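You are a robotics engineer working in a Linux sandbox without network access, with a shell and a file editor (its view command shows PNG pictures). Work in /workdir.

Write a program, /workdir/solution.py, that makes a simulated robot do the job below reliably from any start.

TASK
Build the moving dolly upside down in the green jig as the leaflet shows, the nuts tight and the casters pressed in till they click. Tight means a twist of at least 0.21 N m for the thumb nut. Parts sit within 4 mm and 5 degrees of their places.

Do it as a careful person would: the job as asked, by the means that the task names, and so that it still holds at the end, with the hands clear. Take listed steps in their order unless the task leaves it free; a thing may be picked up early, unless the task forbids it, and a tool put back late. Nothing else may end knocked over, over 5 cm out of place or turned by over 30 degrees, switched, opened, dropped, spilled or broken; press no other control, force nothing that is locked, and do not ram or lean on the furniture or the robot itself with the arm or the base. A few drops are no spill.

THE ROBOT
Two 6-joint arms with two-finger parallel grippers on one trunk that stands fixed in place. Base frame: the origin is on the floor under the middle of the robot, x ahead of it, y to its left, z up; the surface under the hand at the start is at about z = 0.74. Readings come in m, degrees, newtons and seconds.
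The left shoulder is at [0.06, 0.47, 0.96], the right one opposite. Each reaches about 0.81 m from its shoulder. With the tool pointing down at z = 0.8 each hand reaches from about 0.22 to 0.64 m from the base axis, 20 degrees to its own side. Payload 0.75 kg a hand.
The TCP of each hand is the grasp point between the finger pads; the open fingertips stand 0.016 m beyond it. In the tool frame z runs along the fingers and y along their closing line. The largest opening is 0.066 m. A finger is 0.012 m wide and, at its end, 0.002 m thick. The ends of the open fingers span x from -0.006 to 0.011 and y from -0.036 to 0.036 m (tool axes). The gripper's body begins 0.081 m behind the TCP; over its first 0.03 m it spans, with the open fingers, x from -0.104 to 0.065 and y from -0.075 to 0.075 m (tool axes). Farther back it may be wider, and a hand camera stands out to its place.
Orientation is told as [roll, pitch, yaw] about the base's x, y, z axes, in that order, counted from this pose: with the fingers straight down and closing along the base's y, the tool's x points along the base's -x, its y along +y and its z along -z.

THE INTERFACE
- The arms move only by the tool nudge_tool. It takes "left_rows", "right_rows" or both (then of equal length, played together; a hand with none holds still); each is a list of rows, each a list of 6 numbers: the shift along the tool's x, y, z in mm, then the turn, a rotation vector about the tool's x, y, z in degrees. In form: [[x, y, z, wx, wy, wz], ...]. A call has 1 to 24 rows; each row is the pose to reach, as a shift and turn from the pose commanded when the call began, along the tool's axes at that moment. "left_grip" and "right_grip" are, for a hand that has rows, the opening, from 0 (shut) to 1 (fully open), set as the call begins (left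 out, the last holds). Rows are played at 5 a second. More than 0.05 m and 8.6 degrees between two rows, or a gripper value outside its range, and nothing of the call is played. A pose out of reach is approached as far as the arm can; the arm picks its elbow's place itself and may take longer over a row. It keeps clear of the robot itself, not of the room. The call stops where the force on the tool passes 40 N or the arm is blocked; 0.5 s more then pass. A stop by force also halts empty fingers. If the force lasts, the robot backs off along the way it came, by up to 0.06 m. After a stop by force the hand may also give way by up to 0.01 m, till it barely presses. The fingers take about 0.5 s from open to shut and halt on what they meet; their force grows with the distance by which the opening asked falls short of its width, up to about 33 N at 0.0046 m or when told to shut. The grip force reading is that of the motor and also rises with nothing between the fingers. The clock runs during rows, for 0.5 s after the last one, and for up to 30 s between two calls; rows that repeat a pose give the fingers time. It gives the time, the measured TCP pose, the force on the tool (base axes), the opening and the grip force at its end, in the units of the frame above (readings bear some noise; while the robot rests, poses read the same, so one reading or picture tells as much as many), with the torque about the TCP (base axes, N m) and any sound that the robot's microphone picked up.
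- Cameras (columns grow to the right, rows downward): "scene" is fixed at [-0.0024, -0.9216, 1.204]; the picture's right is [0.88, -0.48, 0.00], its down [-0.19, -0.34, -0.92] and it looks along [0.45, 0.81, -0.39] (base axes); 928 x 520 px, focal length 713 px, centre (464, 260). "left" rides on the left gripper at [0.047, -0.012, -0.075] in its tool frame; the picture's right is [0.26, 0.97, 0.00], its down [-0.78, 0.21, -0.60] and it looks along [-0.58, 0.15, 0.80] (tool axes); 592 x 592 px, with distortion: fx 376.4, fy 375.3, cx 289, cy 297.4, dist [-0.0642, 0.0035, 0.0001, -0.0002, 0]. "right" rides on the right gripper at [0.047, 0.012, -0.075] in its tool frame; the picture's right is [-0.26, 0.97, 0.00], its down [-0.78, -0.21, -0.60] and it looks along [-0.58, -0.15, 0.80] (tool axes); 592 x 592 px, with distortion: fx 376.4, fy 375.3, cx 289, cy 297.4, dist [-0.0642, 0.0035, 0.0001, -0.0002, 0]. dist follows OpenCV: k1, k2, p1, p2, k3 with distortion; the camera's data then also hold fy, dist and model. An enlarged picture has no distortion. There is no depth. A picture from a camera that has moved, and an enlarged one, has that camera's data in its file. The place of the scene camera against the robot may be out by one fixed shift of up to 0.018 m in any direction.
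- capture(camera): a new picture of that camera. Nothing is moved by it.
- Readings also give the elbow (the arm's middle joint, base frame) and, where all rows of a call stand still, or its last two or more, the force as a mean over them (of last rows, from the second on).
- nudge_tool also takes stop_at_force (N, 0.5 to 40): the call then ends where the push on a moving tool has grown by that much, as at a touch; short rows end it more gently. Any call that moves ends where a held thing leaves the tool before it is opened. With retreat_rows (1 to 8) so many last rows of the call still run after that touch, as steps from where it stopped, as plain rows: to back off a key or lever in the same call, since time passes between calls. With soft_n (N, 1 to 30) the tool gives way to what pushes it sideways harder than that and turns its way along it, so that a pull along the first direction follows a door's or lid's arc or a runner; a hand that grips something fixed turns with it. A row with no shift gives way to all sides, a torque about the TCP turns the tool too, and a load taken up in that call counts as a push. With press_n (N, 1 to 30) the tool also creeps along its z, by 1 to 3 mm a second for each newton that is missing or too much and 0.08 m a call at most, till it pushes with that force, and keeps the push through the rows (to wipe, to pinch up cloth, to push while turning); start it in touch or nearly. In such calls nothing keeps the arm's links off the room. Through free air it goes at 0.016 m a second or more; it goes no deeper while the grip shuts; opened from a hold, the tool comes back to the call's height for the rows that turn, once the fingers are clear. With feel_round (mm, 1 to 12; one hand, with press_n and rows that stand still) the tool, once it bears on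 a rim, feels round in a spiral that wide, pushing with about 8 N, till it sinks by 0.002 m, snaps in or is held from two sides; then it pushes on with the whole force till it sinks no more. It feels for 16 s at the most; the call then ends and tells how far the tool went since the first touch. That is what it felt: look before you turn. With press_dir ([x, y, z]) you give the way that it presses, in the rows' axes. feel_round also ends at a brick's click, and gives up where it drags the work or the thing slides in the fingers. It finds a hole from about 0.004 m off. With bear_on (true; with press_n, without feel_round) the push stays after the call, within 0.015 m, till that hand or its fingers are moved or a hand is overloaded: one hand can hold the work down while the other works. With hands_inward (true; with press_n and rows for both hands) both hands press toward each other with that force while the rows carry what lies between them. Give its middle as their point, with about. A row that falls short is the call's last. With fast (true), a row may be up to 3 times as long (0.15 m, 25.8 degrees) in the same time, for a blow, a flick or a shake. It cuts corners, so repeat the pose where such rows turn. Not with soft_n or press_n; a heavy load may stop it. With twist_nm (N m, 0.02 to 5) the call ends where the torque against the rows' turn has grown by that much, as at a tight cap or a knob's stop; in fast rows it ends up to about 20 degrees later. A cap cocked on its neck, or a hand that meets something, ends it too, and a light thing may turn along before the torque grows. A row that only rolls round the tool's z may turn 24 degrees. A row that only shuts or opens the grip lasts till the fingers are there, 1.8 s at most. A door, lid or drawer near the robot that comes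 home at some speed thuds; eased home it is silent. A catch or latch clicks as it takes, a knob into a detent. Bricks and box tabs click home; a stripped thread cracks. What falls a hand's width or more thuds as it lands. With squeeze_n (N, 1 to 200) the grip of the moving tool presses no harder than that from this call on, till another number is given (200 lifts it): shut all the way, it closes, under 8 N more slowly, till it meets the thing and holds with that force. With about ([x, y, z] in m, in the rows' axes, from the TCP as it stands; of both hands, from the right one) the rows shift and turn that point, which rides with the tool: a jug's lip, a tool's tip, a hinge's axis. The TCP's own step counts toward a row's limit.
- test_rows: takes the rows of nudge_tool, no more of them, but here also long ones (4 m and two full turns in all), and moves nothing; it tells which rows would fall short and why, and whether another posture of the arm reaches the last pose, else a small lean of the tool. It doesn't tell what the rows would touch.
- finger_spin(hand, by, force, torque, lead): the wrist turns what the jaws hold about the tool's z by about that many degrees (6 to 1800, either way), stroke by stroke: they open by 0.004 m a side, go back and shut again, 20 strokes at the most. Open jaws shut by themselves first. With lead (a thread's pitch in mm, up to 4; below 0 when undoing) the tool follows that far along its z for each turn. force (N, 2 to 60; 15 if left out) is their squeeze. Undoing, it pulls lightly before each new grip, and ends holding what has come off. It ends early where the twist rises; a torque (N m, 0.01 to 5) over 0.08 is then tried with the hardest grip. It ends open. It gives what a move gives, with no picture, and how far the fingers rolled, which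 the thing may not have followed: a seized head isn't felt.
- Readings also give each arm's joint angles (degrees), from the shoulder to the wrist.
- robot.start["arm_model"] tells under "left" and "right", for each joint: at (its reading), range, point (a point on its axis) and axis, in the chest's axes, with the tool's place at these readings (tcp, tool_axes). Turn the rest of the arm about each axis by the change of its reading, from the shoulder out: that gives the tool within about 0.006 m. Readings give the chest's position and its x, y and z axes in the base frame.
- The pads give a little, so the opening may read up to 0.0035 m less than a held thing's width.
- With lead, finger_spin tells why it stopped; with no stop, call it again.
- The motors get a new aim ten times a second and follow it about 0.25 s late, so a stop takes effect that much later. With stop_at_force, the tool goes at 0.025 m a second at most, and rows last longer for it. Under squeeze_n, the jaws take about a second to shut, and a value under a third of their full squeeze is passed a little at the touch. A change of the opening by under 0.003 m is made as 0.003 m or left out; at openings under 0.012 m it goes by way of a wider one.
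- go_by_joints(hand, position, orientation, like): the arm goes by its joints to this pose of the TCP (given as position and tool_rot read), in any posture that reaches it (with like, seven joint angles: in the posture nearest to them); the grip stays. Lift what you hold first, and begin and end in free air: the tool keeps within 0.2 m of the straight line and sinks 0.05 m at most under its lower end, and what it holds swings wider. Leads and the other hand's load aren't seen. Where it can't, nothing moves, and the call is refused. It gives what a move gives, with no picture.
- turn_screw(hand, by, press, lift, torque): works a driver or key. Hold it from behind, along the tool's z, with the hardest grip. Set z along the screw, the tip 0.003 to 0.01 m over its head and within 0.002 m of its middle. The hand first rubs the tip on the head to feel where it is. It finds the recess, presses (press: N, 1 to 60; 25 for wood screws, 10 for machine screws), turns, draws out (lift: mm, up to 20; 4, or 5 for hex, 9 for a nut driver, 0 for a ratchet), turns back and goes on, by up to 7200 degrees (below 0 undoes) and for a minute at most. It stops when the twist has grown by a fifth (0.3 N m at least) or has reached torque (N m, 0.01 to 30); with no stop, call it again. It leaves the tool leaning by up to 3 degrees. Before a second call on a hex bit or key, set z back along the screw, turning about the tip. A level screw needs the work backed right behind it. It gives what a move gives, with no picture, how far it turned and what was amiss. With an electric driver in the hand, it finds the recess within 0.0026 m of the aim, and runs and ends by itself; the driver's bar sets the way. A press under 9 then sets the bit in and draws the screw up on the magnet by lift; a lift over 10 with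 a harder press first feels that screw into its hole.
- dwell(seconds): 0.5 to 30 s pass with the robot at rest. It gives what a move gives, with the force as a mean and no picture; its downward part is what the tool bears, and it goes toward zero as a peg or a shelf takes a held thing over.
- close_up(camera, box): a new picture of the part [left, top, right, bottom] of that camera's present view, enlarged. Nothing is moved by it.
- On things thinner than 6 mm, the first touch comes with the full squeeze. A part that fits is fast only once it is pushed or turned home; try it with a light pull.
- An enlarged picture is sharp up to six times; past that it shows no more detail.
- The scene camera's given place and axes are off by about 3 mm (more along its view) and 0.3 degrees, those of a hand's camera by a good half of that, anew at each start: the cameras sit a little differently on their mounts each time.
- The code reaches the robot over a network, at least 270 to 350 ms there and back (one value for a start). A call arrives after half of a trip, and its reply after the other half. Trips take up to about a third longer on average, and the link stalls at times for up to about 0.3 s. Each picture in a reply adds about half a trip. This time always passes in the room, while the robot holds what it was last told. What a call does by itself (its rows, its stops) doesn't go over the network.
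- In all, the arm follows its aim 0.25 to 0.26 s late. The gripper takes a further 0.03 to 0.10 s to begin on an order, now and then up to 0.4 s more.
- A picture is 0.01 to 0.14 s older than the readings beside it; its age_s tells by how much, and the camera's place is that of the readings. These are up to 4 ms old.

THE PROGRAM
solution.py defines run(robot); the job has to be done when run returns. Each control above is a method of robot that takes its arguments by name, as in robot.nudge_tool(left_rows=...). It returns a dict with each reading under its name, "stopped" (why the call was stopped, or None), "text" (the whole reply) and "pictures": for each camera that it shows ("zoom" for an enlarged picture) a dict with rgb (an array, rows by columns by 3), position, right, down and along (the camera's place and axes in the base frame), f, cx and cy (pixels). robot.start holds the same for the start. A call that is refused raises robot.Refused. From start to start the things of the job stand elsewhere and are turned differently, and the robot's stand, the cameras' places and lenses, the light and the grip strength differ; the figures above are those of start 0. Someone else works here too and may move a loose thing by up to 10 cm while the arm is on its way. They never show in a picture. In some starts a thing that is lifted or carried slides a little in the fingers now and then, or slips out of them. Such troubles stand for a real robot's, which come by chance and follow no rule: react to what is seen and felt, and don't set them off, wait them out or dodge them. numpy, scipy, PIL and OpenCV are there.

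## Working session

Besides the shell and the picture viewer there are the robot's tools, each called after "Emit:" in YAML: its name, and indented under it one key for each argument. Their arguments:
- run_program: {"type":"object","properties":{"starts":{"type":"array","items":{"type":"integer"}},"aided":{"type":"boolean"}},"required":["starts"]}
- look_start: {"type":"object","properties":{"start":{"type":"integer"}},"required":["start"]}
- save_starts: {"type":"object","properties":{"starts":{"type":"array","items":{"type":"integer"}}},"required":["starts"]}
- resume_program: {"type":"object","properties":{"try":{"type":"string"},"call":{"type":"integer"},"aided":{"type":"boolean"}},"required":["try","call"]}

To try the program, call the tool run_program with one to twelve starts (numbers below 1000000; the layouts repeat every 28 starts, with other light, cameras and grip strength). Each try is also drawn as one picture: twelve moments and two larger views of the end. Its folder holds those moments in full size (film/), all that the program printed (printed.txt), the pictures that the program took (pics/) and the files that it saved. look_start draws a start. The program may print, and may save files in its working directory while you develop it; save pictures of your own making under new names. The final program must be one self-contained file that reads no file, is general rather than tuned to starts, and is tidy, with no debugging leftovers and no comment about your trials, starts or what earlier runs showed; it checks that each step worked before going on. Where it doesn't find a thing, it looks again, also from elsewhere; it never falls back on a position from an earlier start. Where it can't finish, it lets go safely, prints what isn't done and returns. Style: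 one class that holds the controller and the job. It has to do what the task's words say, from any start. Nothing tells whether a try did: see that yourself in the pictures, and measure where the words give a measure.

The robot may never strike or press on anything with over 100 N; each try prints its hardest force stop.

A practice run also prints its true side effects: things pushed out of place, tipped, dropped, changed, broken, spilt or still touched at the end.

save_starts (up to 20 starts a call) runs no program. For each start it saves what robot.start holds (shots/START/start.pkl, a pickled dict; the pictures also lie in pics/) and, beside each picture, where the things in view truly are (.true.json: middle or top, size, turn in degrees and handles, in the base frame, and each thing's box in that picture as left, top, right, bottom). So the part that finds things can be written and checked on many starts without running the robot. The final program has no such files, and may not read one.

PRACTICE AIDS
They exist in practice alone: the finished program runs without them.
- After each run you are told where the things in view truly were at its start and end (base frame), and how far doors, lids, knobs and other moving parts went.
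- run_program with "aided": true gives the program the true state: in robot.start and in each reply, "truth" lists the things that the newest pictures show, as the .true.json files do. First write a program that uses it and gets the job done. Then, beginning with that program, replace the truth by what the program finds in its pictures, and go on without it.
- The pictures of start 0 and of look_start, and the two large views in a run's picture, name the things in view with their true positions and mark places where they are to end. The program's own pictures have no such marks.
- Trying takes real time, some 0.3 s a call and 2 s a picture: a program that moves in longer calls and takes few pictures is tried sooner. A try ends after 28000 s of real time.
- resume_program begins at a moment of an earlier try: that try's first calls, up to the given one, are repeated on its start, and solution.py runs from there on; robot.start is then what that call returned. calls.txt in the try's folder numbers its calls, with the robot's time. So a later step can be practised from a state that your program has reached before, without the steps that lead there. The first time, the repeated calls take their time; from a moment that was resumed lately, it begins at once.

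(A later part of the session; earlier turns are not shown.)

```bash
cd /workdir; ls dev dev/src; wc -l dev/src/*.py dev/harness.py solution.py; cat solution.py
```

```text
dev:
__pycache__
an1.py
an2.py
an3.py
an4.py
an5.py
an6.py
an7.py
an8.py
base0.py
cast0.py
cast1.py
col1.py
det1.py
det2.py
det3.py
det4.py
dims1.py
dims2.py
fing.py
fing2.py
fing3.py
fing4.py
harness.py
job.py
kin.py
leaf0.py
leaf1.py
mk.py
mont.py
plan0.py
recal.py
show.py
src
trk0.py
u.py

dev/src:
a_geometry.py
b_parts.py
c_vision.py
d_arm.py
e_class.py
  168 dev/src/a_geometry.py
   81 dev/src/b_parts.py
  398 dev/src/c_vision.py
  232 dev/src/d_arm.py
  493 dev/src/e_class.py
  129 dev/harness.py
   22 solution.py
 1523 total
import sys; sys.path.insert(0,'/workdir/dev')
from harness import *
def run(robot):
    b,resumed=Dev.open(robot)
    try:
        if not resumed:
            b.survey(); b.park(b.left); b.mark('survey')
        of=lambda k:[t for t in b.things if t.kind==k]
        rails=sorted(of('rail'),key=lambda t:t.frame[1,3]); boards=sorted(of('board'),key=lambda t:t.frame[1,3])
        for thing,goal,depth,pts in [(rails[0],pose([0,-100,12]),7,[[-100,0,0],[100,0,0]]),(of('slat')[0],pose([0,0,12]),7,[[-100,0,0],[100,0,0]]),(rails[1],pose([0,100,12]),7,[[-100,0,0],[100,0,0]]),
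                           (boards[0],pose([78,0,33],about(Z,np.pi/2)),33.5,[[-100,0,0],[100,0,0]]),(boards[1],pose([-78,0,33],about(Z,np.pi/2)),33.5,[[-100,0,0],[100,0,0]])]:
            if thing.home is not None: continue
            arm=b.fetch(thing,goal[None])
            g=b.bring(arm,goal[None],depth+20)
            b.check_hold(arm)
            b.lower_in(arm,g,depth,pts)
            b.let_go(arm); thing.home=g
            thing.frame=b.refit(thing,[b.look(arm)],loose(2,1,1,1)).frame
            b.mark('placed '+thing.kind)
        for a in b.arms: b.park(a)
    except Trouble as e: b.note('TROUBLE',e); print(e)
    finally: b.dump()
```

```bash
cd /workdir; cat dev/src/a_geometry.py dev/src/b_parts.py
```

```text
"""Builds the moving dolly upside down in its jig, with two arms and their hand cameras.

Lengths are millimetres and angles radians. The work frame has its origin on the table under
the middle of the jig, x along the rails, y along the long boards and z up.
"""
from types import SimpleNamespace

import cv2
import numpy as np
from scipy.spatial import ConvexHull
from scipy.spatial.transform import Rotation

cv2.setNumThreads(1)
inverse = np.linalg.inv
norm = np.linalg.norm
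rad = np.radians
X, Y, Z = np.eye(3)


# ---------------------------------------------------------------- poses

def turn(vector):
    """Rotation matrices from rotation vectors."""
    vector = np.array(vector, float)
    return Rotation.from_rotvec(vector.reshape(-1, 3)).as_matrix().reshape(vector.shape + (3,))


def about(axis, angle):
    return turn(np.asarray(angle, float)[..., None] * axis)


def turn_vector(matrix):
    matrix = np.array(matrix)
    return Rotation.from_matrix(matrix.reshape(-1, 3, 3)).as_rotvec().reshape(matrix.shape[:-1])


def swing(a, b):
    """The shortest rotation that takes the unit vector a to b."""
    axis = np.cross(a, b)
    sine = norm(axis, axis=-1, keepdims=True)
    return turn(axis / np.maximum(sine, 1e-9) * np.arctan2(sine, (a * b).sum(-1, keepdims=True)))


def unit(vector):
    return vector / np.maximum(norm(vector, axis=-1, keepdims=True), 1e-9)


def pose(place=(0, 0, 0), axes=np.eye(3)):
    place = np.asarray(place, float)
    result = np.zeros(np.broadcast_shapes(place.shape[:-1], axes.shape[:-2]) + (4, 4))
    result[..., :3, :3], result[..., :3, 3], result[..., 3, 3] = axes, place, 1
    return result


def carry(frame, points):
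    """Points (n by 3) of one or many frames, in the frames' parent."""
    return points @ np.swapaxes(frame[..., :3, :3], -1, -2) + frame[..., None, :3, 3]


def spot(frame, point):
    return frame[..., :3, :3] @ np.asarray(point, float) + frame[..., :3, 3]


def shifted(frame, shift):
    return pose(frame[..., :3, 3] + shift, frame[..., :3, :3])


def moved(frame, step):
    """The frame shifted by step[:3] and turned by step[3:] about its own origin."""
    return pose(frame[..., :3, 3] + step[..., :3], turn(step[..., 3:]) @ frame[..., :3, :3])


def step_to(goal, frame):
    """The step that moves the frame onto the goal."""
    turned = turn_vector(goal[..., :3, :3] @ np.swapaxes(frame[..., :3, :3], -1, -2))
    return np.concatenate([goal[..., :3, 3] - frame[..., :3, 3], turned], -1)


def slopes(function, at, steps):
    """Numerical derivative of a vector function."""
    value = function(at)
    return np.stack([(function(at + d) - value) / d.sum() for d in np.diag(steps)], -1)


# ---------------------------------------------------------------- shapes

def solid(corners, colour=None):
    """A convex body: its planes, its triangles and its edges with the normals on both sides."""
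    corners = np.asarray(corners, float)
    hull = ConvexHull(corners)
    normals, edges = hull.equations[:, :3], []
    for face, (triangle, neighbours) in enumerate(zip(hull.simplices, hull.neighbors)):
        for opposite, other in enumerate(neighbours):
            bend = normals[face] @ normals[other]
            if other > face and bend < 0.9995:
                ends = corners[np.delete(triangle, opposite)].ravel()
                edges.append(np.r_[ends, normals[face], normals[other], bend < 0.75])
    return SimpleNamespace(corners=corners, planes=np.unique(hull.equations.round(5), axis=0),
                           triangles=corners[hull.simplices], normals=normals,
                           edges=np.array(edges), colour=colour)


def rectangle(length, width, z, at=(0, 0)):
    return np.array([[at[0] + a * length / 2, at[1] + b * width / 2, z]
                     for a in (-1, 1) for b in (-1, 1)])


def circle(radius, z, at=(0, 0), sides=20):
    angle = np.arange(sides) * 2 * np.pi / sides
    return np.c_[at[0] + radius * np.cos(angle), at[1] + radius * np.sin(angle), np.full(sides, z)]


def block(length, width, low, high, at=(0, 0), colour=None):
    return solid(np.r_[rectangle(length, width, low, at), rectangle(length, width, high, at)], colour)


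def lathe(profile, at=(0, 0), colour=None, sides=20, frame=np.eye(4)):
    """A body of revolution from (radius, height) pairs."""
    return solid(carry(frame, np.vstack([circle(r, z, at, sides) for r, z in profile])), colour)


def rim(radius, z, at=(0, 0), facing=1, frame=np.eye(4)):
    """A circle drawn on a face, such as the mouth of a hole."""
    points = carry(frame, circle(radius, z, at))
    normal = np.tile(facing * frame[:3, 2], (len(points), 1))
    edges = np.c_[points, np.roll(points, 1, 0), normal, normal, np.ones(len(points))]
    return SimpleNamespace(planes=None, edges=edges, colour=None)


def skin(body, spacing):
    """Evenly spread points on a body, with their normals."""
    a, b, c = body.triangles.swapaxes(0, 1)
    reach = np.cumsum(norm(np.cross(b - a, c - a), axis=1)) / 2
    count = np.arange(max(1, round(reach[-1] / spacing ** 2)))
    face = np.searchsorted(reach, (count + 0.5) / len(count) * reach[-1])
    u, v = np.sqrt((count * 0.7549 + 0.3) % 1)[:, None], ((count * 0.5698 + 0.6) % 1)[:, None]
    return (1 - u) * a[face] + u * (1 - v) * b[face] + u * v * c[face], body.normals[face]


def wire(edges, spacing):
    """Points along edges."""
    points = [np.linspace(e[:3], e[3:6], int(norm(e[3:6] - e[:3]) / spacing) + 2) for e in edges]
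    points = np.vstack(points)
    return points[np.unique(np.round(points / (0.6 * spacing)), axis=0, return_index=True)[1]]


def shape(parts, spacing):
    """Bodies and rims as one rigid shape, with a coloured skin."""
    bodies = [part for part in parts if part.planes is not None]
    points, normals, colours = [], [], []
    for body in bodies:
        place, normal = skin(body, spacing)
        bare = np.ones(len(place), bool)
        for other in bodies:
            if other is not body:
                outside = (place + spacing / 2 * normal) @ other.planes[:, :3].T + other.planes[:, 3]
                bare &= outside.max(1) > 0
        points.append(place[bare])
        normals.append(normal[bare])
        colours += [str(body.colour)] * bare.sum()
    corners = np.vstack([body.corners for body in bodies])
    edges = np.vstack([part.edges for part in parts])
    return SimpleNamespace(
        bodies=bodies, edges=edges, points=np.vstack(points), normals=np.vstack(normals),
        colours=np.array(colours), spacing=spacing, corners=corners, size=norm(corners, axis=1).max(),
        edge_colours=np.concatenate([[str(part.colour)] * len(part.edges) for part in parts]),
        hull=wire(edges[edges[:, 12] > 0], spacing))


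# ---------------------------------------------------------------- parts

JIG_TOP, BAR, BOARD, STUD, DOWEL = 12.0, 21.0, 18.0, 54.5, 38.0
PITCH_X, RAIL_Y, SOCKET_Y = 78.0, 100.0, 142.0
RACK_HOLES, RACK_TOP = (-112.5, -37.5, 37.5, 112.5), 19.0
STEM, AXLE = 16.0, np.array([15.8, 0, 40.5])


def jig_shape():
    parts = [block(248.2, 318.1, 0, JIG_TOP, colour="green")]
    for end in (-1, 1):
        for y in (-133, -67, -25, 25, 67, 133):
            parts.append(block(23.8, 7, JIG_TOP, JIG_TOP + 7, (end * 72.5, y)))
        for y in (-RAIL_Y, 0, RAIL_Y):
            parts.append(block(10.6, 29, JIG_TOP, JIG_TOP + 7, (end * 112, y)))
        parts += [rim(3.5, JIG_TOP, (end * 113, y)) for y in (-149.1, 149.1)]
    return shape(parts, 14)


def pins(top, tip):
    return [lathe([(3.75, BAR), (3.75, top - 1.5), (tip, top)], (x, 0), sides=12) for x in (-PITCH_X, PITCH_X)]


def rail_shape():
    carpet = solid(np.r_[rectangle(206, 52, 0), rectangle(210, 56, 2), rectangle(210, 56, 10), rectangle(207, 53, 13)])
    return shape([block(206, 52, 13, BAR, colour="wood"), carpet] + pins(STUD, 3), 9)


def board_shape():
    holes = [rim(4.5, BOARD, (x, 0)) for x in (-RAIL_Y, 0, RAIL_Y)]
    sockets = [rim(radius, BOARD, (x, 0)) for x in (-SOCKET_Y, SOCKET_Y) for radius in (5.1, 12)]
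    return shape([block(320, 50, 0, BOARD, colour="wood")] + holes + sockets, 10)


def holder_shape():
    pegs = [lathe([(radius, low), (radius, high)], (x, 0), sides=12)
            for x in (-90, -30, 30, 90) for radius, low, high in ((7, 6, 16), (3.7, 16, 24))]
    return shape([block(250, 36, 0, 6, colour="tan")] + pegs, 8)


def caster_shape():
    axle = pose(AXLE, about(X, -np.pi / 2))
    plate = ((-14.3, 8.3), (19.7, 8.3), (23, 44.5), (19, 47.5), (10.7, 47.5), (6.7, 46.2))
    parts = [lathe([(3, -STEM), (4.6, 3 - STEM), (4.6, 0)], colour="grey", sides=12),
             lathe([(15.9, 0), (15.9, 7.5)], colour="grey"),
             block(34, 22.8, 8.4, 10.3, (2.7, 0)),
             lathe([(24.3, -7.8), (25, -6), (25, 6), (24.3, 7.8)], colour="red", sides=24, frame=axle)]
    for side in (-1, 1):
        parts += [solid([[x, side * y, z] for y in (11.5, 13.5) for x, z in plate], "grey"),
                  rim(14.4, side * 7.81, facing=side, frame=axle), rim(4.5, side * 14.3, facing=side, frame=axle)]
    form = shape(parts, 5)
    form.colours[(form.colours == "red") & (norm((form.points - AXLE)[:, [0, 2]], axis=1) < 14.4)] = "grey"
    return form


def finger_blade(side, opening):
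    """The wedge of one finger in the tool frame."""
    corners = [[x, side * (opening / 2 + y), z]
               for xs, ys, z in (((-1.8, 7.8), (0.2, 3.4), 16), ((-23.7, 20.4), (6.3, 28.8), -45))
               for x in xs for y in ys]
    return solid(corners)


def finger_root(side, opening):
    return block(60, 29, -85, -45, (3, side * (opening / 2 + 20.5)))


FORMS = {
    "jig": jig_shape(),
    "leaflet": shape([solid([[x, y, z] for y in (-208, 208) for x, z in ((0, 0), (142, 268), (215, 0))], "paper")], 24),
    "rack": shape([block(285, 40, 0, RACK_TOP, colour="wood")] + [rim(5.5, RACK_TOP, (x, 0)) for x in RACK_HOLES], 9),
    "holder": holder_shape(),
    "slat": shape([block(210, 40, 0, BAR, colour="wood")] + pins(DOWEL, 2.8), 9),
    "rail": rail_shape(),
    "board": board_shape(),
    "washer": shape([lathe([(13, -1), (13, 1)], colour="grey", sides=24), rim(4.5, 1), rim(4.5, -1, facing=-1)], 3),
    "nut": shape([lathe([(14.4, -7), (14.4, 7)], colour="dark"), rim(4, 7), rim(4, -7, facing=-1)], 4),
    "caster": caster_shape(),
}
JIG = FORMS["jig"]
```

```bash
cd /workdir; cat dev/src/c_vision.py
```

```text
# ---------------------------------------------------------------- pictures

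SIDE = 640


def develop(picture):
    """A hand camera's picture without its distortion."""
    focal = picture["f"]
    lens = np.array([[focal, 0, picture["cx"]], [0, picture["fy"], picture["cy"]], [0, 0, 1]])
    ideal = np.array([[focal, 0, SIDE / 2], [0, focal, SIDE / 2], [0, 0, 1]])
    columns, rows = cv2.initUndistortRectifyMap(lens, np.array(picture["dist"], float), None, ideal,
                                                (SIDE, SIDE), cv2.CV_32FC1)
    rgb = np.ascontiguousarray(picture["rgb"])
    outside = (np.minimum(columns, rows) < 3) | (columns > rgb.shape[1] - 4) | (rows > rgb.shape[0] - 4)
    rgb = cv2.remap(rgb, columns, rows, cv2.INTER_CUBIC, borderMode=cv2.BORDER_REPLICATE)
    tone = np.uint8(cv2.GaussianBlur(15.7 * np.sqrt(rgb.astype(np.float32) + 8), (0, 0), 0.6))
    return SimpleNamespace(rgb=rgb, tone=tone, focal=focal, outside=outside, blind=outside, odds={})


def camera_reading(picture):
    axes = np.array([picture["right"], picture["down"], picture["along"]]).T
    return pose(1000 * np.array(picture["position"]), Rotation.from_matrix(axes).as_matrix())


def seen_from(view, frame):
    """The same picture with its camera somewhere else."""
    return SimpleNamespace(**{**vars(view), "frame": frame})


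def project(view, points):
    local = (points - view.frame[:3, 3]) @ view.frame[:3, :3]
    return local[..., :2] / np.maximum(local[..., 2:], 4) * view.focal + SIDE / 2


def lookup(image, pixels):
    index = np.clip(np.rint(pixels), 0, SIDE - 1).astype(int)
    return image[index[..., 1], index[..., 0]]


def silhouette(view, corner_sets, margin):
    """The pixels covered by convex bodies."""
    mask = np.zeros((SIDE, SIDE), np.uint8)
    for corners in corner_sets:
        depth = (corners - view.frame[:3, 3]) @ view.frame[:3, 2] - 5
        near, far = depth < 0, depth >= 0
        share = depth[far][:, None] / (depth[far][:, None] - depth[near])
        cuts = corners[far][:, None] + share[..., None] * (corners[near] - corners[far][:, None])
        if far.any():
            pixels = project(view, np.r_[corners[far], cuts.reshape(-1, 3)])
            cv2.fillConvexPoly(mask, cv2.convexHull(np.rint(pixels).astype(np.int32)), 1)
    return cv2.dilate(mask, np.ones((2 * margin + 1,) * 2, np.uint8)) > 0


def hidden(bodies, points, eye):
    """Which points the bodies hide from the eye."""
    hit = np.zeros(len(points), bool)
    for body in bodies:
        height = points @ body.planes[:, :3].T + body.planes[:, 3] + 0.2
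        rate = (eye - points) @ body.planes[:, :3].T
        share = -height / np.where(np.abs(rate) < 1e-9, 1e-9, rate)
        hit |= np.where(rate < 0, share, 0).max(1) < np.where(rate >= 0, share, 1).min(1)
    return hit


def outline(view, form, frame, others=(), step=5):
    """Points along the edges of a shape that the view should show."""
    eye, edges = spot(inverse(frame), view.frame[:3, 3]), form.edges
    first, second = (((eye - edges[:, :3]) * edges[:, k:k + 3]).sum(1) > 0 for k in (6, 9))
    edges = edges[(first != second) | (first & (edges[:, 12] > 0))]
    run = edges[:, 3:6] - edges[:, :3]
    nearest = np.clip(((eye - edges[:, :3]) * run).sum(1) / (run * run).sum(1), 0, 1)[:, None]
    sight = edges[:, :3] + (nearest + 0.5) / 2 * run - eye
    length = norm(np.cross(run, unit(sight)), axis=1) * view.focal / norm(sight, axis=1) + 1e-6
    marks = np.arange(step / 2, length.sum(), step)
    index = np.searchsorted(np.cumsum(length), marks)
    share = ((np.cumsum(length)[index] - marks) / length[index])[:, None]
    points = edges[index, :3] + share * run[index]
    world = carry(frame, points)
    pixels = project(view, world)
    along = unit(project(view, carry(frame, points + 0.1 * unit(run[index]))) - pixels)
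    keep = ((world - view.frame[:3, 3]) @ view.frame[:3, 2] > 15) & ~lookup(view.blind, pixels)
    keep &= (np.abs(pixels - SIDE / 2) < SIDE / 2 - 2).all(1)
    keep[keep] = ~hidden(form.bodies, points[keep], eye)
    for other in others:
        back = inverse(other.frame)
        keep[keep] = ~hidden(other.form.bodies, carry(back, world[keep]), spot(back, view.frame[:3, 3]))
    return SimpleNamespace(points=points[keep], pixels=pixels[keep], across=along[keep][:, ::-1] * [1, -1])


def nearby_edges(view, line, reach):
    """For each outline point, offsets and weights of the three strongest edges across it."""
    if not len(line.points):
        return np.zeros((0, 3)), np.zeros((0, 3))
    track = line.pixels[:, None] + line.across[:, None] * np.arange(-reach - 1, reach + 2)[:, None]
    along = (line.across[:, ::-1] * [1, -1])[:, None]
    tones = sum(cv2.remap(view.tone, (track + side * along).astype(np.float32), None, cv2.INTER_LINEAR,
                          borderMode=cv2.BORDER_REPLICATE) / 3 for side in (-1.2, 0, 1.2))
    slope = norm(tones[:, 2:] - tones[:, :-2], axis=2) / 2
    before, middle, after = slope[:, :-2], slope[:, 1:-1], slope[:, 2:]
    peak = (middle >= before) & (middle > after) & (middle > 2.5) & ~lookup(view.blind, track[:, 2:-2])
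    offset = np.arange(1 - reach, reach) + (before - after) / 2 / np.minimum(before - 2 * middle + after, -1e-3)
    weight = np.where(peak, middle / (middle + 10), 0)
    best = np.argsort(-weight, 1)[:, :3]
    return np.take_along_axis(offset * peak, best, 1), np.take_along_axis(weight, best, 1)


def fit(form, frame, views, spread, others=(), prior=None, reaches=(9, 5, 3), slack=0.7):
    """Moves a shape until its edges lie on those of the pictures.

    spread is the covariance of its pose about the prior; slack is how far, in mm, each camera
    may be off. Returns the pose, the share of edges that agree, their number and the information.
    """
    prior = frame if prior is None else prior
    count = len(views)
    stiffness = np.zeros((6 + 2 * count,) * 2)
    stiffness[:6, :6] = 4 * inverse(spread)
    focus = [view.focal / norm(view.frame[:3, 3] - frame[:3, 3]) for view in views]
    stiffness[6:, 6:] = np.diag(4 / (slack * np.repeat(focus, 2) + 1e-3) ** 2)
    drift = np.zeros((count, 2))
    for reach in reaches:
        lines = [outline(view, form, frame, others, max(2.0, min(5.0, form.size * scale / 25)))
                 for view, scale in zip(views, focus)]
        for line, shift in zip(lines, drift):
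            line.pixels = line.pixels + shift
        found = [nearby_edges(view, line, reach) for view, line in zip(views, lines)]
        for blur in np.geomspace(reach / 2, max(reach / 5, 0.6), 5):
            matrix = stiffness.copy()
            pull = stiffness @ np.r_[step_to(prior, frame), -drift.ravel()]
            agree = []
            for k, (view, line, (offset, weight)) in enumerate(zip(views, lines, found)):
                world = carry(frame, line.points)
                pixels = project(view, world)
                miss = offset - ((pixels + drift[k] - line.pixels) * line.across).sum(1)[:, None]
                weight = weight * np.exp(-0.5 * (miss / blur) ** 2)
                total = weight.sum(1)
                miss, total = (weight * miss).sum(1) / (total + 1e-9), total / (total + 0.15)
                rate = ((project(view, world + 0.01 * np.eye(3)[:, None]) - pixels) * line.across).sum(2).T * 100
                rows = np.zeros((len(world), len(pull)))
                rows[:, :6] = np.c_[rate, np.cross(world - frame[:3, 3], rate)]
                rows[:, 6 + 2 * k:8 + 2 * k] = line.across
                matrix += rows.T @ (rows * total[:, None])
                pull += rows.T @ (total * miss)
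                agree.append(total)
            step = np.linalg.solve(matrix, pull)
            frame, drift = moved(frame, step[:6]), drift + step[6:].reshape(-1, 2)
    agree = np.concatenate(agree)
    return SimpleNamespace(frame=frame, quality=agree.sum() / (len(agree) + 5), count=len(agree),
                           information=(matrix - stiffness)[:6, :6])


def table_colour(view):
    """The usual colour of the bare table in a view, or None if it shows too little of it."""
    ground = np.array([[x, y, 0.0] for x in range(-190, 220, 6) for y in range(-470, 480, 6)])
    pixels = project(view, ground)
    pixels = pixels[(np.abs(pixels - SIDE / 2) < SIDE / 2).all(1) & ~lookup(view.blind, pixels)]
    colours = np.log(lookup(view.rgb, pixels) + 6.0)
    red, green, blue = colours.T
    colours = colours[(np.abs(red - green - 0.2) < 0.15) & (np.abs(red - blue - 0.3) < 0.25) & (green < 5.25)]
    if len(colours) < 200:
        return None
    alike = (np.abs(colours[:, 1] - np.arange(4, 5.25, 0.03)[:, None]) < 0.09)
    return np.median(colours[alike[alike.sum(1).argmax()]], 0)


def odds(view, colour):
    """For each pixel, from -1 to 1, whether it has this colour."""
    if not view.odds:
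        red, green, blue = (np.log(cv2.GaussianBlur(np.float32(channel), (0, 0), 1.0) + 6) - float(level)
                            for channel, level in zip(cv2.split(view.rgb), view.table))
        plain = np.minimum((0.27 - green + red) / 0.04, (0.3 - red + green) / 0.1)
        grey = np.minimum((blue - red - 0.11) / 0.06, plain)
        bright = (green - 0.27) / 0.1
        table = np.minimum(np.minimum(-grey, plain), -bright)
        values = {"green": np.minimum(green - red + float(view.table[1] - view.table[0]) - 0.06, green - blue + 0.15) / 0.06,
                  "red": (red - green - 0.3) / 0.12,
                  "wood": np.minimum(bright, plain),
                  "tan": np.maximum(np.minimum((red - blue - 0.08) / 0.05, (green - 0.03) / 0.08), np.minimum(grey, 0)),
                  "grey": grey,
                  "dark": np.minimum(grey, (0.1 - green) / 0.1),
                  "paper": np.clip(np.minimum(grey, bright), 0, 1) - np.clip(table, 0, 1),
                  "table": table}
        view.odds.update({name: np.int8(100 * np.clip(value, -1, 1)) for name, value in values.items()})
    return view.odds[colour] * ~view.blind * np.float32(0.01)


def covered(view, things, above):
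    """The pixels taken up by the parts of things that are higher than some level."""
    corner_sets = [carry(thing.frame, body.corners) for thing in things for body in thing.form.bodies]
    return silhouette(view, [np.maximum(c, [-np.inf, -np.inf, above]) for c in corner_sets if c[:, 2].max() > above], 1)


def cover(form, frames, views, maps):
    """How much of each pose's skin falls on pixels of the right colour, as an area in mm^2."""
    total = np.zeros(len(frames))
    for colour, images in maps.items():
        mine = form.colours == colour
        points = carry(frames, form.points[mine])
        normals = form.normals[mine] @ np.swapaxes(frames[:, :3, :3], 1, 2)
        for view, image in zip(views, images):
            sight = view.frame[:3, 3] - points
            distance = norm(sight, axis=2)
            facing = np.maximum((sight * normals).sum(2), 0) * distance.mean() ** 2 / distance ** 3
            total += (facing * lookup(image, project(view, points))).sum(1)
    return total * form.spacing ** 2 / len(views)


def colour_maps(form, views, others=(), above=0):
    """For each colour of a shape and each view, the odds where no other thing is in the way."""
    free = [~covered(view, others, above) for view in views]
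    return {colour: [cv2.GaussianBlur(odds(view, colour) * mask, (0, 0), 2) for view, mask in zip(views, free)]
            for colour in set(form.colours) - {"None"}}


def search(form, frame, views, spread, maps, rounds=8, count=160):
    """Finds the pose near the given one whose skin best covers its colours in the pictures."""
    dice = np.random.default_rng(0)
    mean, cloud, stiffness = np.zeros(6), spread, inverse(spread)
    for _ in range(rounds):
        steps = mean + dice.standard_normal((count, 6)) @ np.linalg.cholesky(cloud).T
        steps[0] = mean
        score = cover(form, moved(frame, steps), views, maps)
        score -= 0.003 * abs(score.max()) * ((steps @ stiffness) * steps).sum(1)
        best = steps[np.argsort(-score)[:count // 8]]
        cloud = 0.7 * (best - mean).T @ (best - mean) / len(best) + 0.15 * cloud
        mean = best.mean(0)
    return moved(frame, mean)


def loose(shift, lift, tilt, yaw):
    """A pose covariance from its spreads in mm and degrees."""
    return np.diag(np.r_[shift, shift, lift, rad([tilt, tilt, yaw])] ** 2)


def shown(view, form, frame):
    """The area, in pixels, that a shape takes up in the clear part of a view."""
    points = carry(frame, form.points)
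    sight, pixels = view.frame[:3, 3] - points, project(view, points)
    facing = np.maximum((sight * (form.normals @ frame[:3, :3].T)).sum(1), 0) / norm(sight, axis=1) ** 3
    clear = (np.abs(pixels - SIDE / 2) < SIDE / 2).all(1) & ~lookup(view.blind, pixels) & (sight @ view.frame[:3, 2] < 0)
    return (facing * clear).sum() * (form.spacing * view.focal) ** 2


def best_views(views, form, frame, count):
    areas = np.array([shown(view, form, frame) for view in views])
    return [views[k] for k in np.argsort(-areas)[:count] if areas[k] > max(0.12 * areas.max(), 100)]


def likeness(form, frame, views, maps):
    """From -1 to 1, how well the colours at a pose agree with the shape."""
    full = {colour: [np.abs(image) for image in images] for colour, images in maps.items()}
    return cover(form, frame[None], views, maps)[0] / (cover(form, frame[None], views, full)[0] + 10)


def match(form, guesses, views, spread, others, pivot=(0, 0, 0)):
    """The best fit of a shape from groups of guessed poses; its score joins edges and colours."""
    first = guesses[0][0]
    views = best_views(views, form, first, 4)
    if not views:
        return SimpleNamespace(score=0.0)
    near = [other for other in others if touching(other, first[:3, 3], form.size + 60)]
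    maps = colour_maps(form, views, near, max(carry(first, form.corners)[:, 2].max() - 3, 0))
    ranks = [cover(form, group, views, maps) for group in guesses]
    fits = []
    for attempt in range(3):
        for group, rank in zip(guesses, ranks):
            if np.isfinite(rank.max()):
                guess = group[rank.argmax()].copy()
                rank[norm(step_to(group, guess)[:, 3:], axis=1) < 0.5] = -np.inf
                doubt = pivoted(spread, guess[:3, :3] @ pivot)
                frame = search(form, guess, views, doubt, maps, rounds=6, count=64)
                found = fit(form, frame, views, doubt, near, prior=guess, reaches=(7, 5, 3, 3))
                found.score = found.quality * np.clip(likeness(form, found.frame, views, maps) + 0.6, 0, 1)
                fits.append(found)
        best = max(fits, key=lambda found: found.score)
        if best.score > 0.56 or best.score < 0.2:
            break
    return best


def pivoted(spread, lever):
    """A pose covariance whose turns are about a point this far from the origin."""
    change = np.eye(6)
    change[:3, 3:] = np.cross(np.eye(3), lever)
    return change @ spread @ change.T


def touching(thing, point, gap):
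    """Whether a point is within some gap of a thing's bounding box."""
    local = spot(inverse(thing.frame), point)
    return norm(local - np.clip(local, thing.form.corners.min(0), thing.form.corners.max(0))) < gap


CORNER = np.array([-330.0, -620.0])
CELLS = (800, 1260)
PLAN_STEP = 3
PLAN = np.stack(np.meshgrid(*(np.arange(0, n, PLAN_STEP) + c for n, c in zip(CELLS, CORNER)), indexing="ij"), -1)


def plan(views, colour, height):
    """A colour's odds laid onto a level plane and averaged, steep near views counting most."""
    total, weights = -0.005, 0.005
    for view in views:
        lens = np.array([[view.focal, 0, SIDE / 2], [0, view.focal, SIDE / 2], [0, 0, 1]]) @ view.frame[:3, :3].T
        mapping = lens @ np.c_[PLAN_STEP * Y, PLAN_STEP * X, np.r_[CORNER, height] - view.frame[:3, 3]]
        value, seen = (cv2.warpPerspective(np.float32(image), mapping, PLAN.shape[1::-1], flags=cv2.INTER_LINEAR | cv2.WARP_INVERSE_MAP)
                       for image in (odds(view, colour), ~view.blind))
        x, y, z = np.float32(PLAN[:, :1, 0] - view.frame[0, 3]), np.float32(PLAN[:1, :, 1] - view.frame[1, 3]), float(height - view.frame[2, 3])
        squared, ahead = x * x + y * y + z * z, x * view.frame[0, 2] + y * view.frame[1, 2] + z * view.frame[2, 2] > 0
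        weight = ahead * (z * z / squared) ** 2 * 300 ** 2 / np.maximum(squared, 200 ** 2)
        total, weights = total + weight * value, weights + weight * seen
    return total / weights


def footprints(image, length, width, area):
    """The places (score, x, y, yaw) where a bar, or a disc if there is no length, best stands out in a plan."""
    reach = int((length or width) / 2 / PLAN_STEP) + 6
    x, y = PLAN_STEP * np.mgrid[-reach:reach + 1, -reach:reach + 1]
    best, heading = np.zeros(image.shape, np.float32), np.zeros(image.shape)
    for yaw in rad(np.arange(0, 180, 5)) if length else [0]:
        u, v = x * np.cos(yaw) + y * np.sin(yaw), y * np.cos(yaw) - x * np.sin(yaw)
        out = np.maximum(np.abs(u) - length / 2, np.abs(v) - width / 2) if length else np.hypot(u, v) - width / 2
        inside, around = out < 0, (out > 2) & (out < 11)
        kernel = np.float32(inside / inside.sum() - 0.5 * around / around.sum())
        score = cv2.filter2D((image + 1) / 2, -1, kernel, borderType=cv2.BORDER_CONSTANT) * area
        best, heading = np.maximum(best, score), np.where(score > best, yaw, heading)
    places = []
    while len(places) < 12 and best.max() > 0.15:
        cell = np.unravel_index(best.argmax(), best.shape)
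        places.append((best[cell], *PLAN[cell], heading[cell]))
        along = (PLAN - PLAN[cell]) @ about(Z, heading[cell])[:2, :2]
        best[np.hypot(np.maximum(np.abs(along[..., 0]) - length / 2, 0), along[..., 1]) < 0.75 * width] = 0
    return places


# For each kind: its colour, the length and width of its footprint, and that footprint's heights.
LOOKS = {"board": ("wood", 320, 50, (BOARD,)), "rail": ("wood", 206, 52, (BAR,)), "slat": ("wood", 210, 40, (BAR,)),
         "rack": ("wood", 285, 40, (RACK_TOP,)), "holder": ("tan", 250, 36, (6,)),
         "caster": ("red", 0, 46, (20, 36)), "nut": ("dark", 0, 29, (12,)), "washer": ("grey", 0, 26, (2, 15))}
CASTER_RESTS = ((about(X, rad(93.5)), 14), (about(X, rad(-93.5)), 14), (about(Y, rad(52)), 25))


def guesses_for(kind, x, y, yaw, level, height):
    """Groups of poses in which a kind may rest at a place, and their spread."""
    yaws = about(Z, rad(np.arange(0, 360, 12)))
    if kind == "caster":
        return [pose([x, y, level + lift] - yaws @ rest @ AXLE, yaws @ rest) for rest, lift in CASTER_RESTS], loose(3, 4, 12, 8)
    if kind == "nut":
        return [pose([[x, y, level + 7]]), pose([x, y, level + 14], yaws @ about(X, np.pi / 2))], loose(3, 1, 2, 8)
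    if kind == "washer":
        return [pose([[x, y, level + height]])], loose(3, 4, 14, 1)
    return [pose([[x, y, level]], about(Z, yaw))], loose(4, 0.7, 0.5, 2)


def sightings(kind, views, area, levels, others, count):
    """The best matches of a kind within an area of the plan, resting on one of the levels."""
    colour, length, width, heights = LOOKS[kind]
    places = [(*place, level, height) for level in levels for height in heights
              for place in footprints(plan(views, colour, level + height), length, width, area)]
    rivals = [other for other in others if (kind, other.kind) != ("washer", "holder")]
    found, tried = [], []
    for score, x, y, yaw, level, height in sorted(places, reverse=True):
        taken = any(touching(other, [x, y, level + min(height, 8) + 3], 1) and other.kind != "jig" for other in rivals
                    if kind != "caster" or other.kind == "caster")
        if taken or any(np.hypot(x - a, y - b) < 0.6 * width for a, b in tried):
            continue
        tried.append((x, y))
        guesses, spread = guesses_for(kind, x, y, yaw, level, height)
        found.append(match(FORMS[kind], guesses, views, spread, others, AXLE * (kind == "caster")))
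        found[-1].plan = score
        if sum(match.score > 0.5 for match in found) == count or len(found) == count + 4:
            break
    return sorted(found, key=lambda match: -match.score)


def top_of(thing):
    return carry(thing.frame, thing.form.corners)[:, 2].max()


def table_top(views):
    """The cells of the plan that lie between the table's near, right and left edges."""
    bare, x, y = plan(views, "table", 0), PLAN[:, 0, 0], PLAN[0, :, 1]

    def rise(profile, places, allowed):
        return places[np.argmax(np.convolve(profile, np.repeat([1, -1], 6), "same") - 99 * ~allowed)]

    lengthwise, across = bare[:, np.abs(y) < 400].mean(1), bare[np.abs(x) < 170].mean(0)
    near = rise(lengthwise, x, (x < -160) & (x > -300))
    right, left = rise(across, y, (y < -450) & (y > -600)), rise(-across, y, (y > 500) & (y < 620))
    return (PLAN[..., 0] > near) & (PLAN[..., 1] > right) & (PLAN[..., 1] < left)


def find_leaflet(views):
    form = FORMS["leaflet"]
    guesses = pose([[x, y, 0] for x in range(180, 320, 15) for y in range(-160, 161, 20)])
    views = sorted(views, key=lambda view: -shown(view, form, pose([240, 0, 0])))[:8]
    maps = colour_maps(form, views)
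    frame = search(form, guesses[cover(form, guesses, views, maps).argmax()], views, loose(15, 0.1, 0.1, 4), maps)
    return fit(form, frame, views, loose(8, 0.3, 0.3, 2), reaches=(20, 12, 7, 4), slack=1.5)
```

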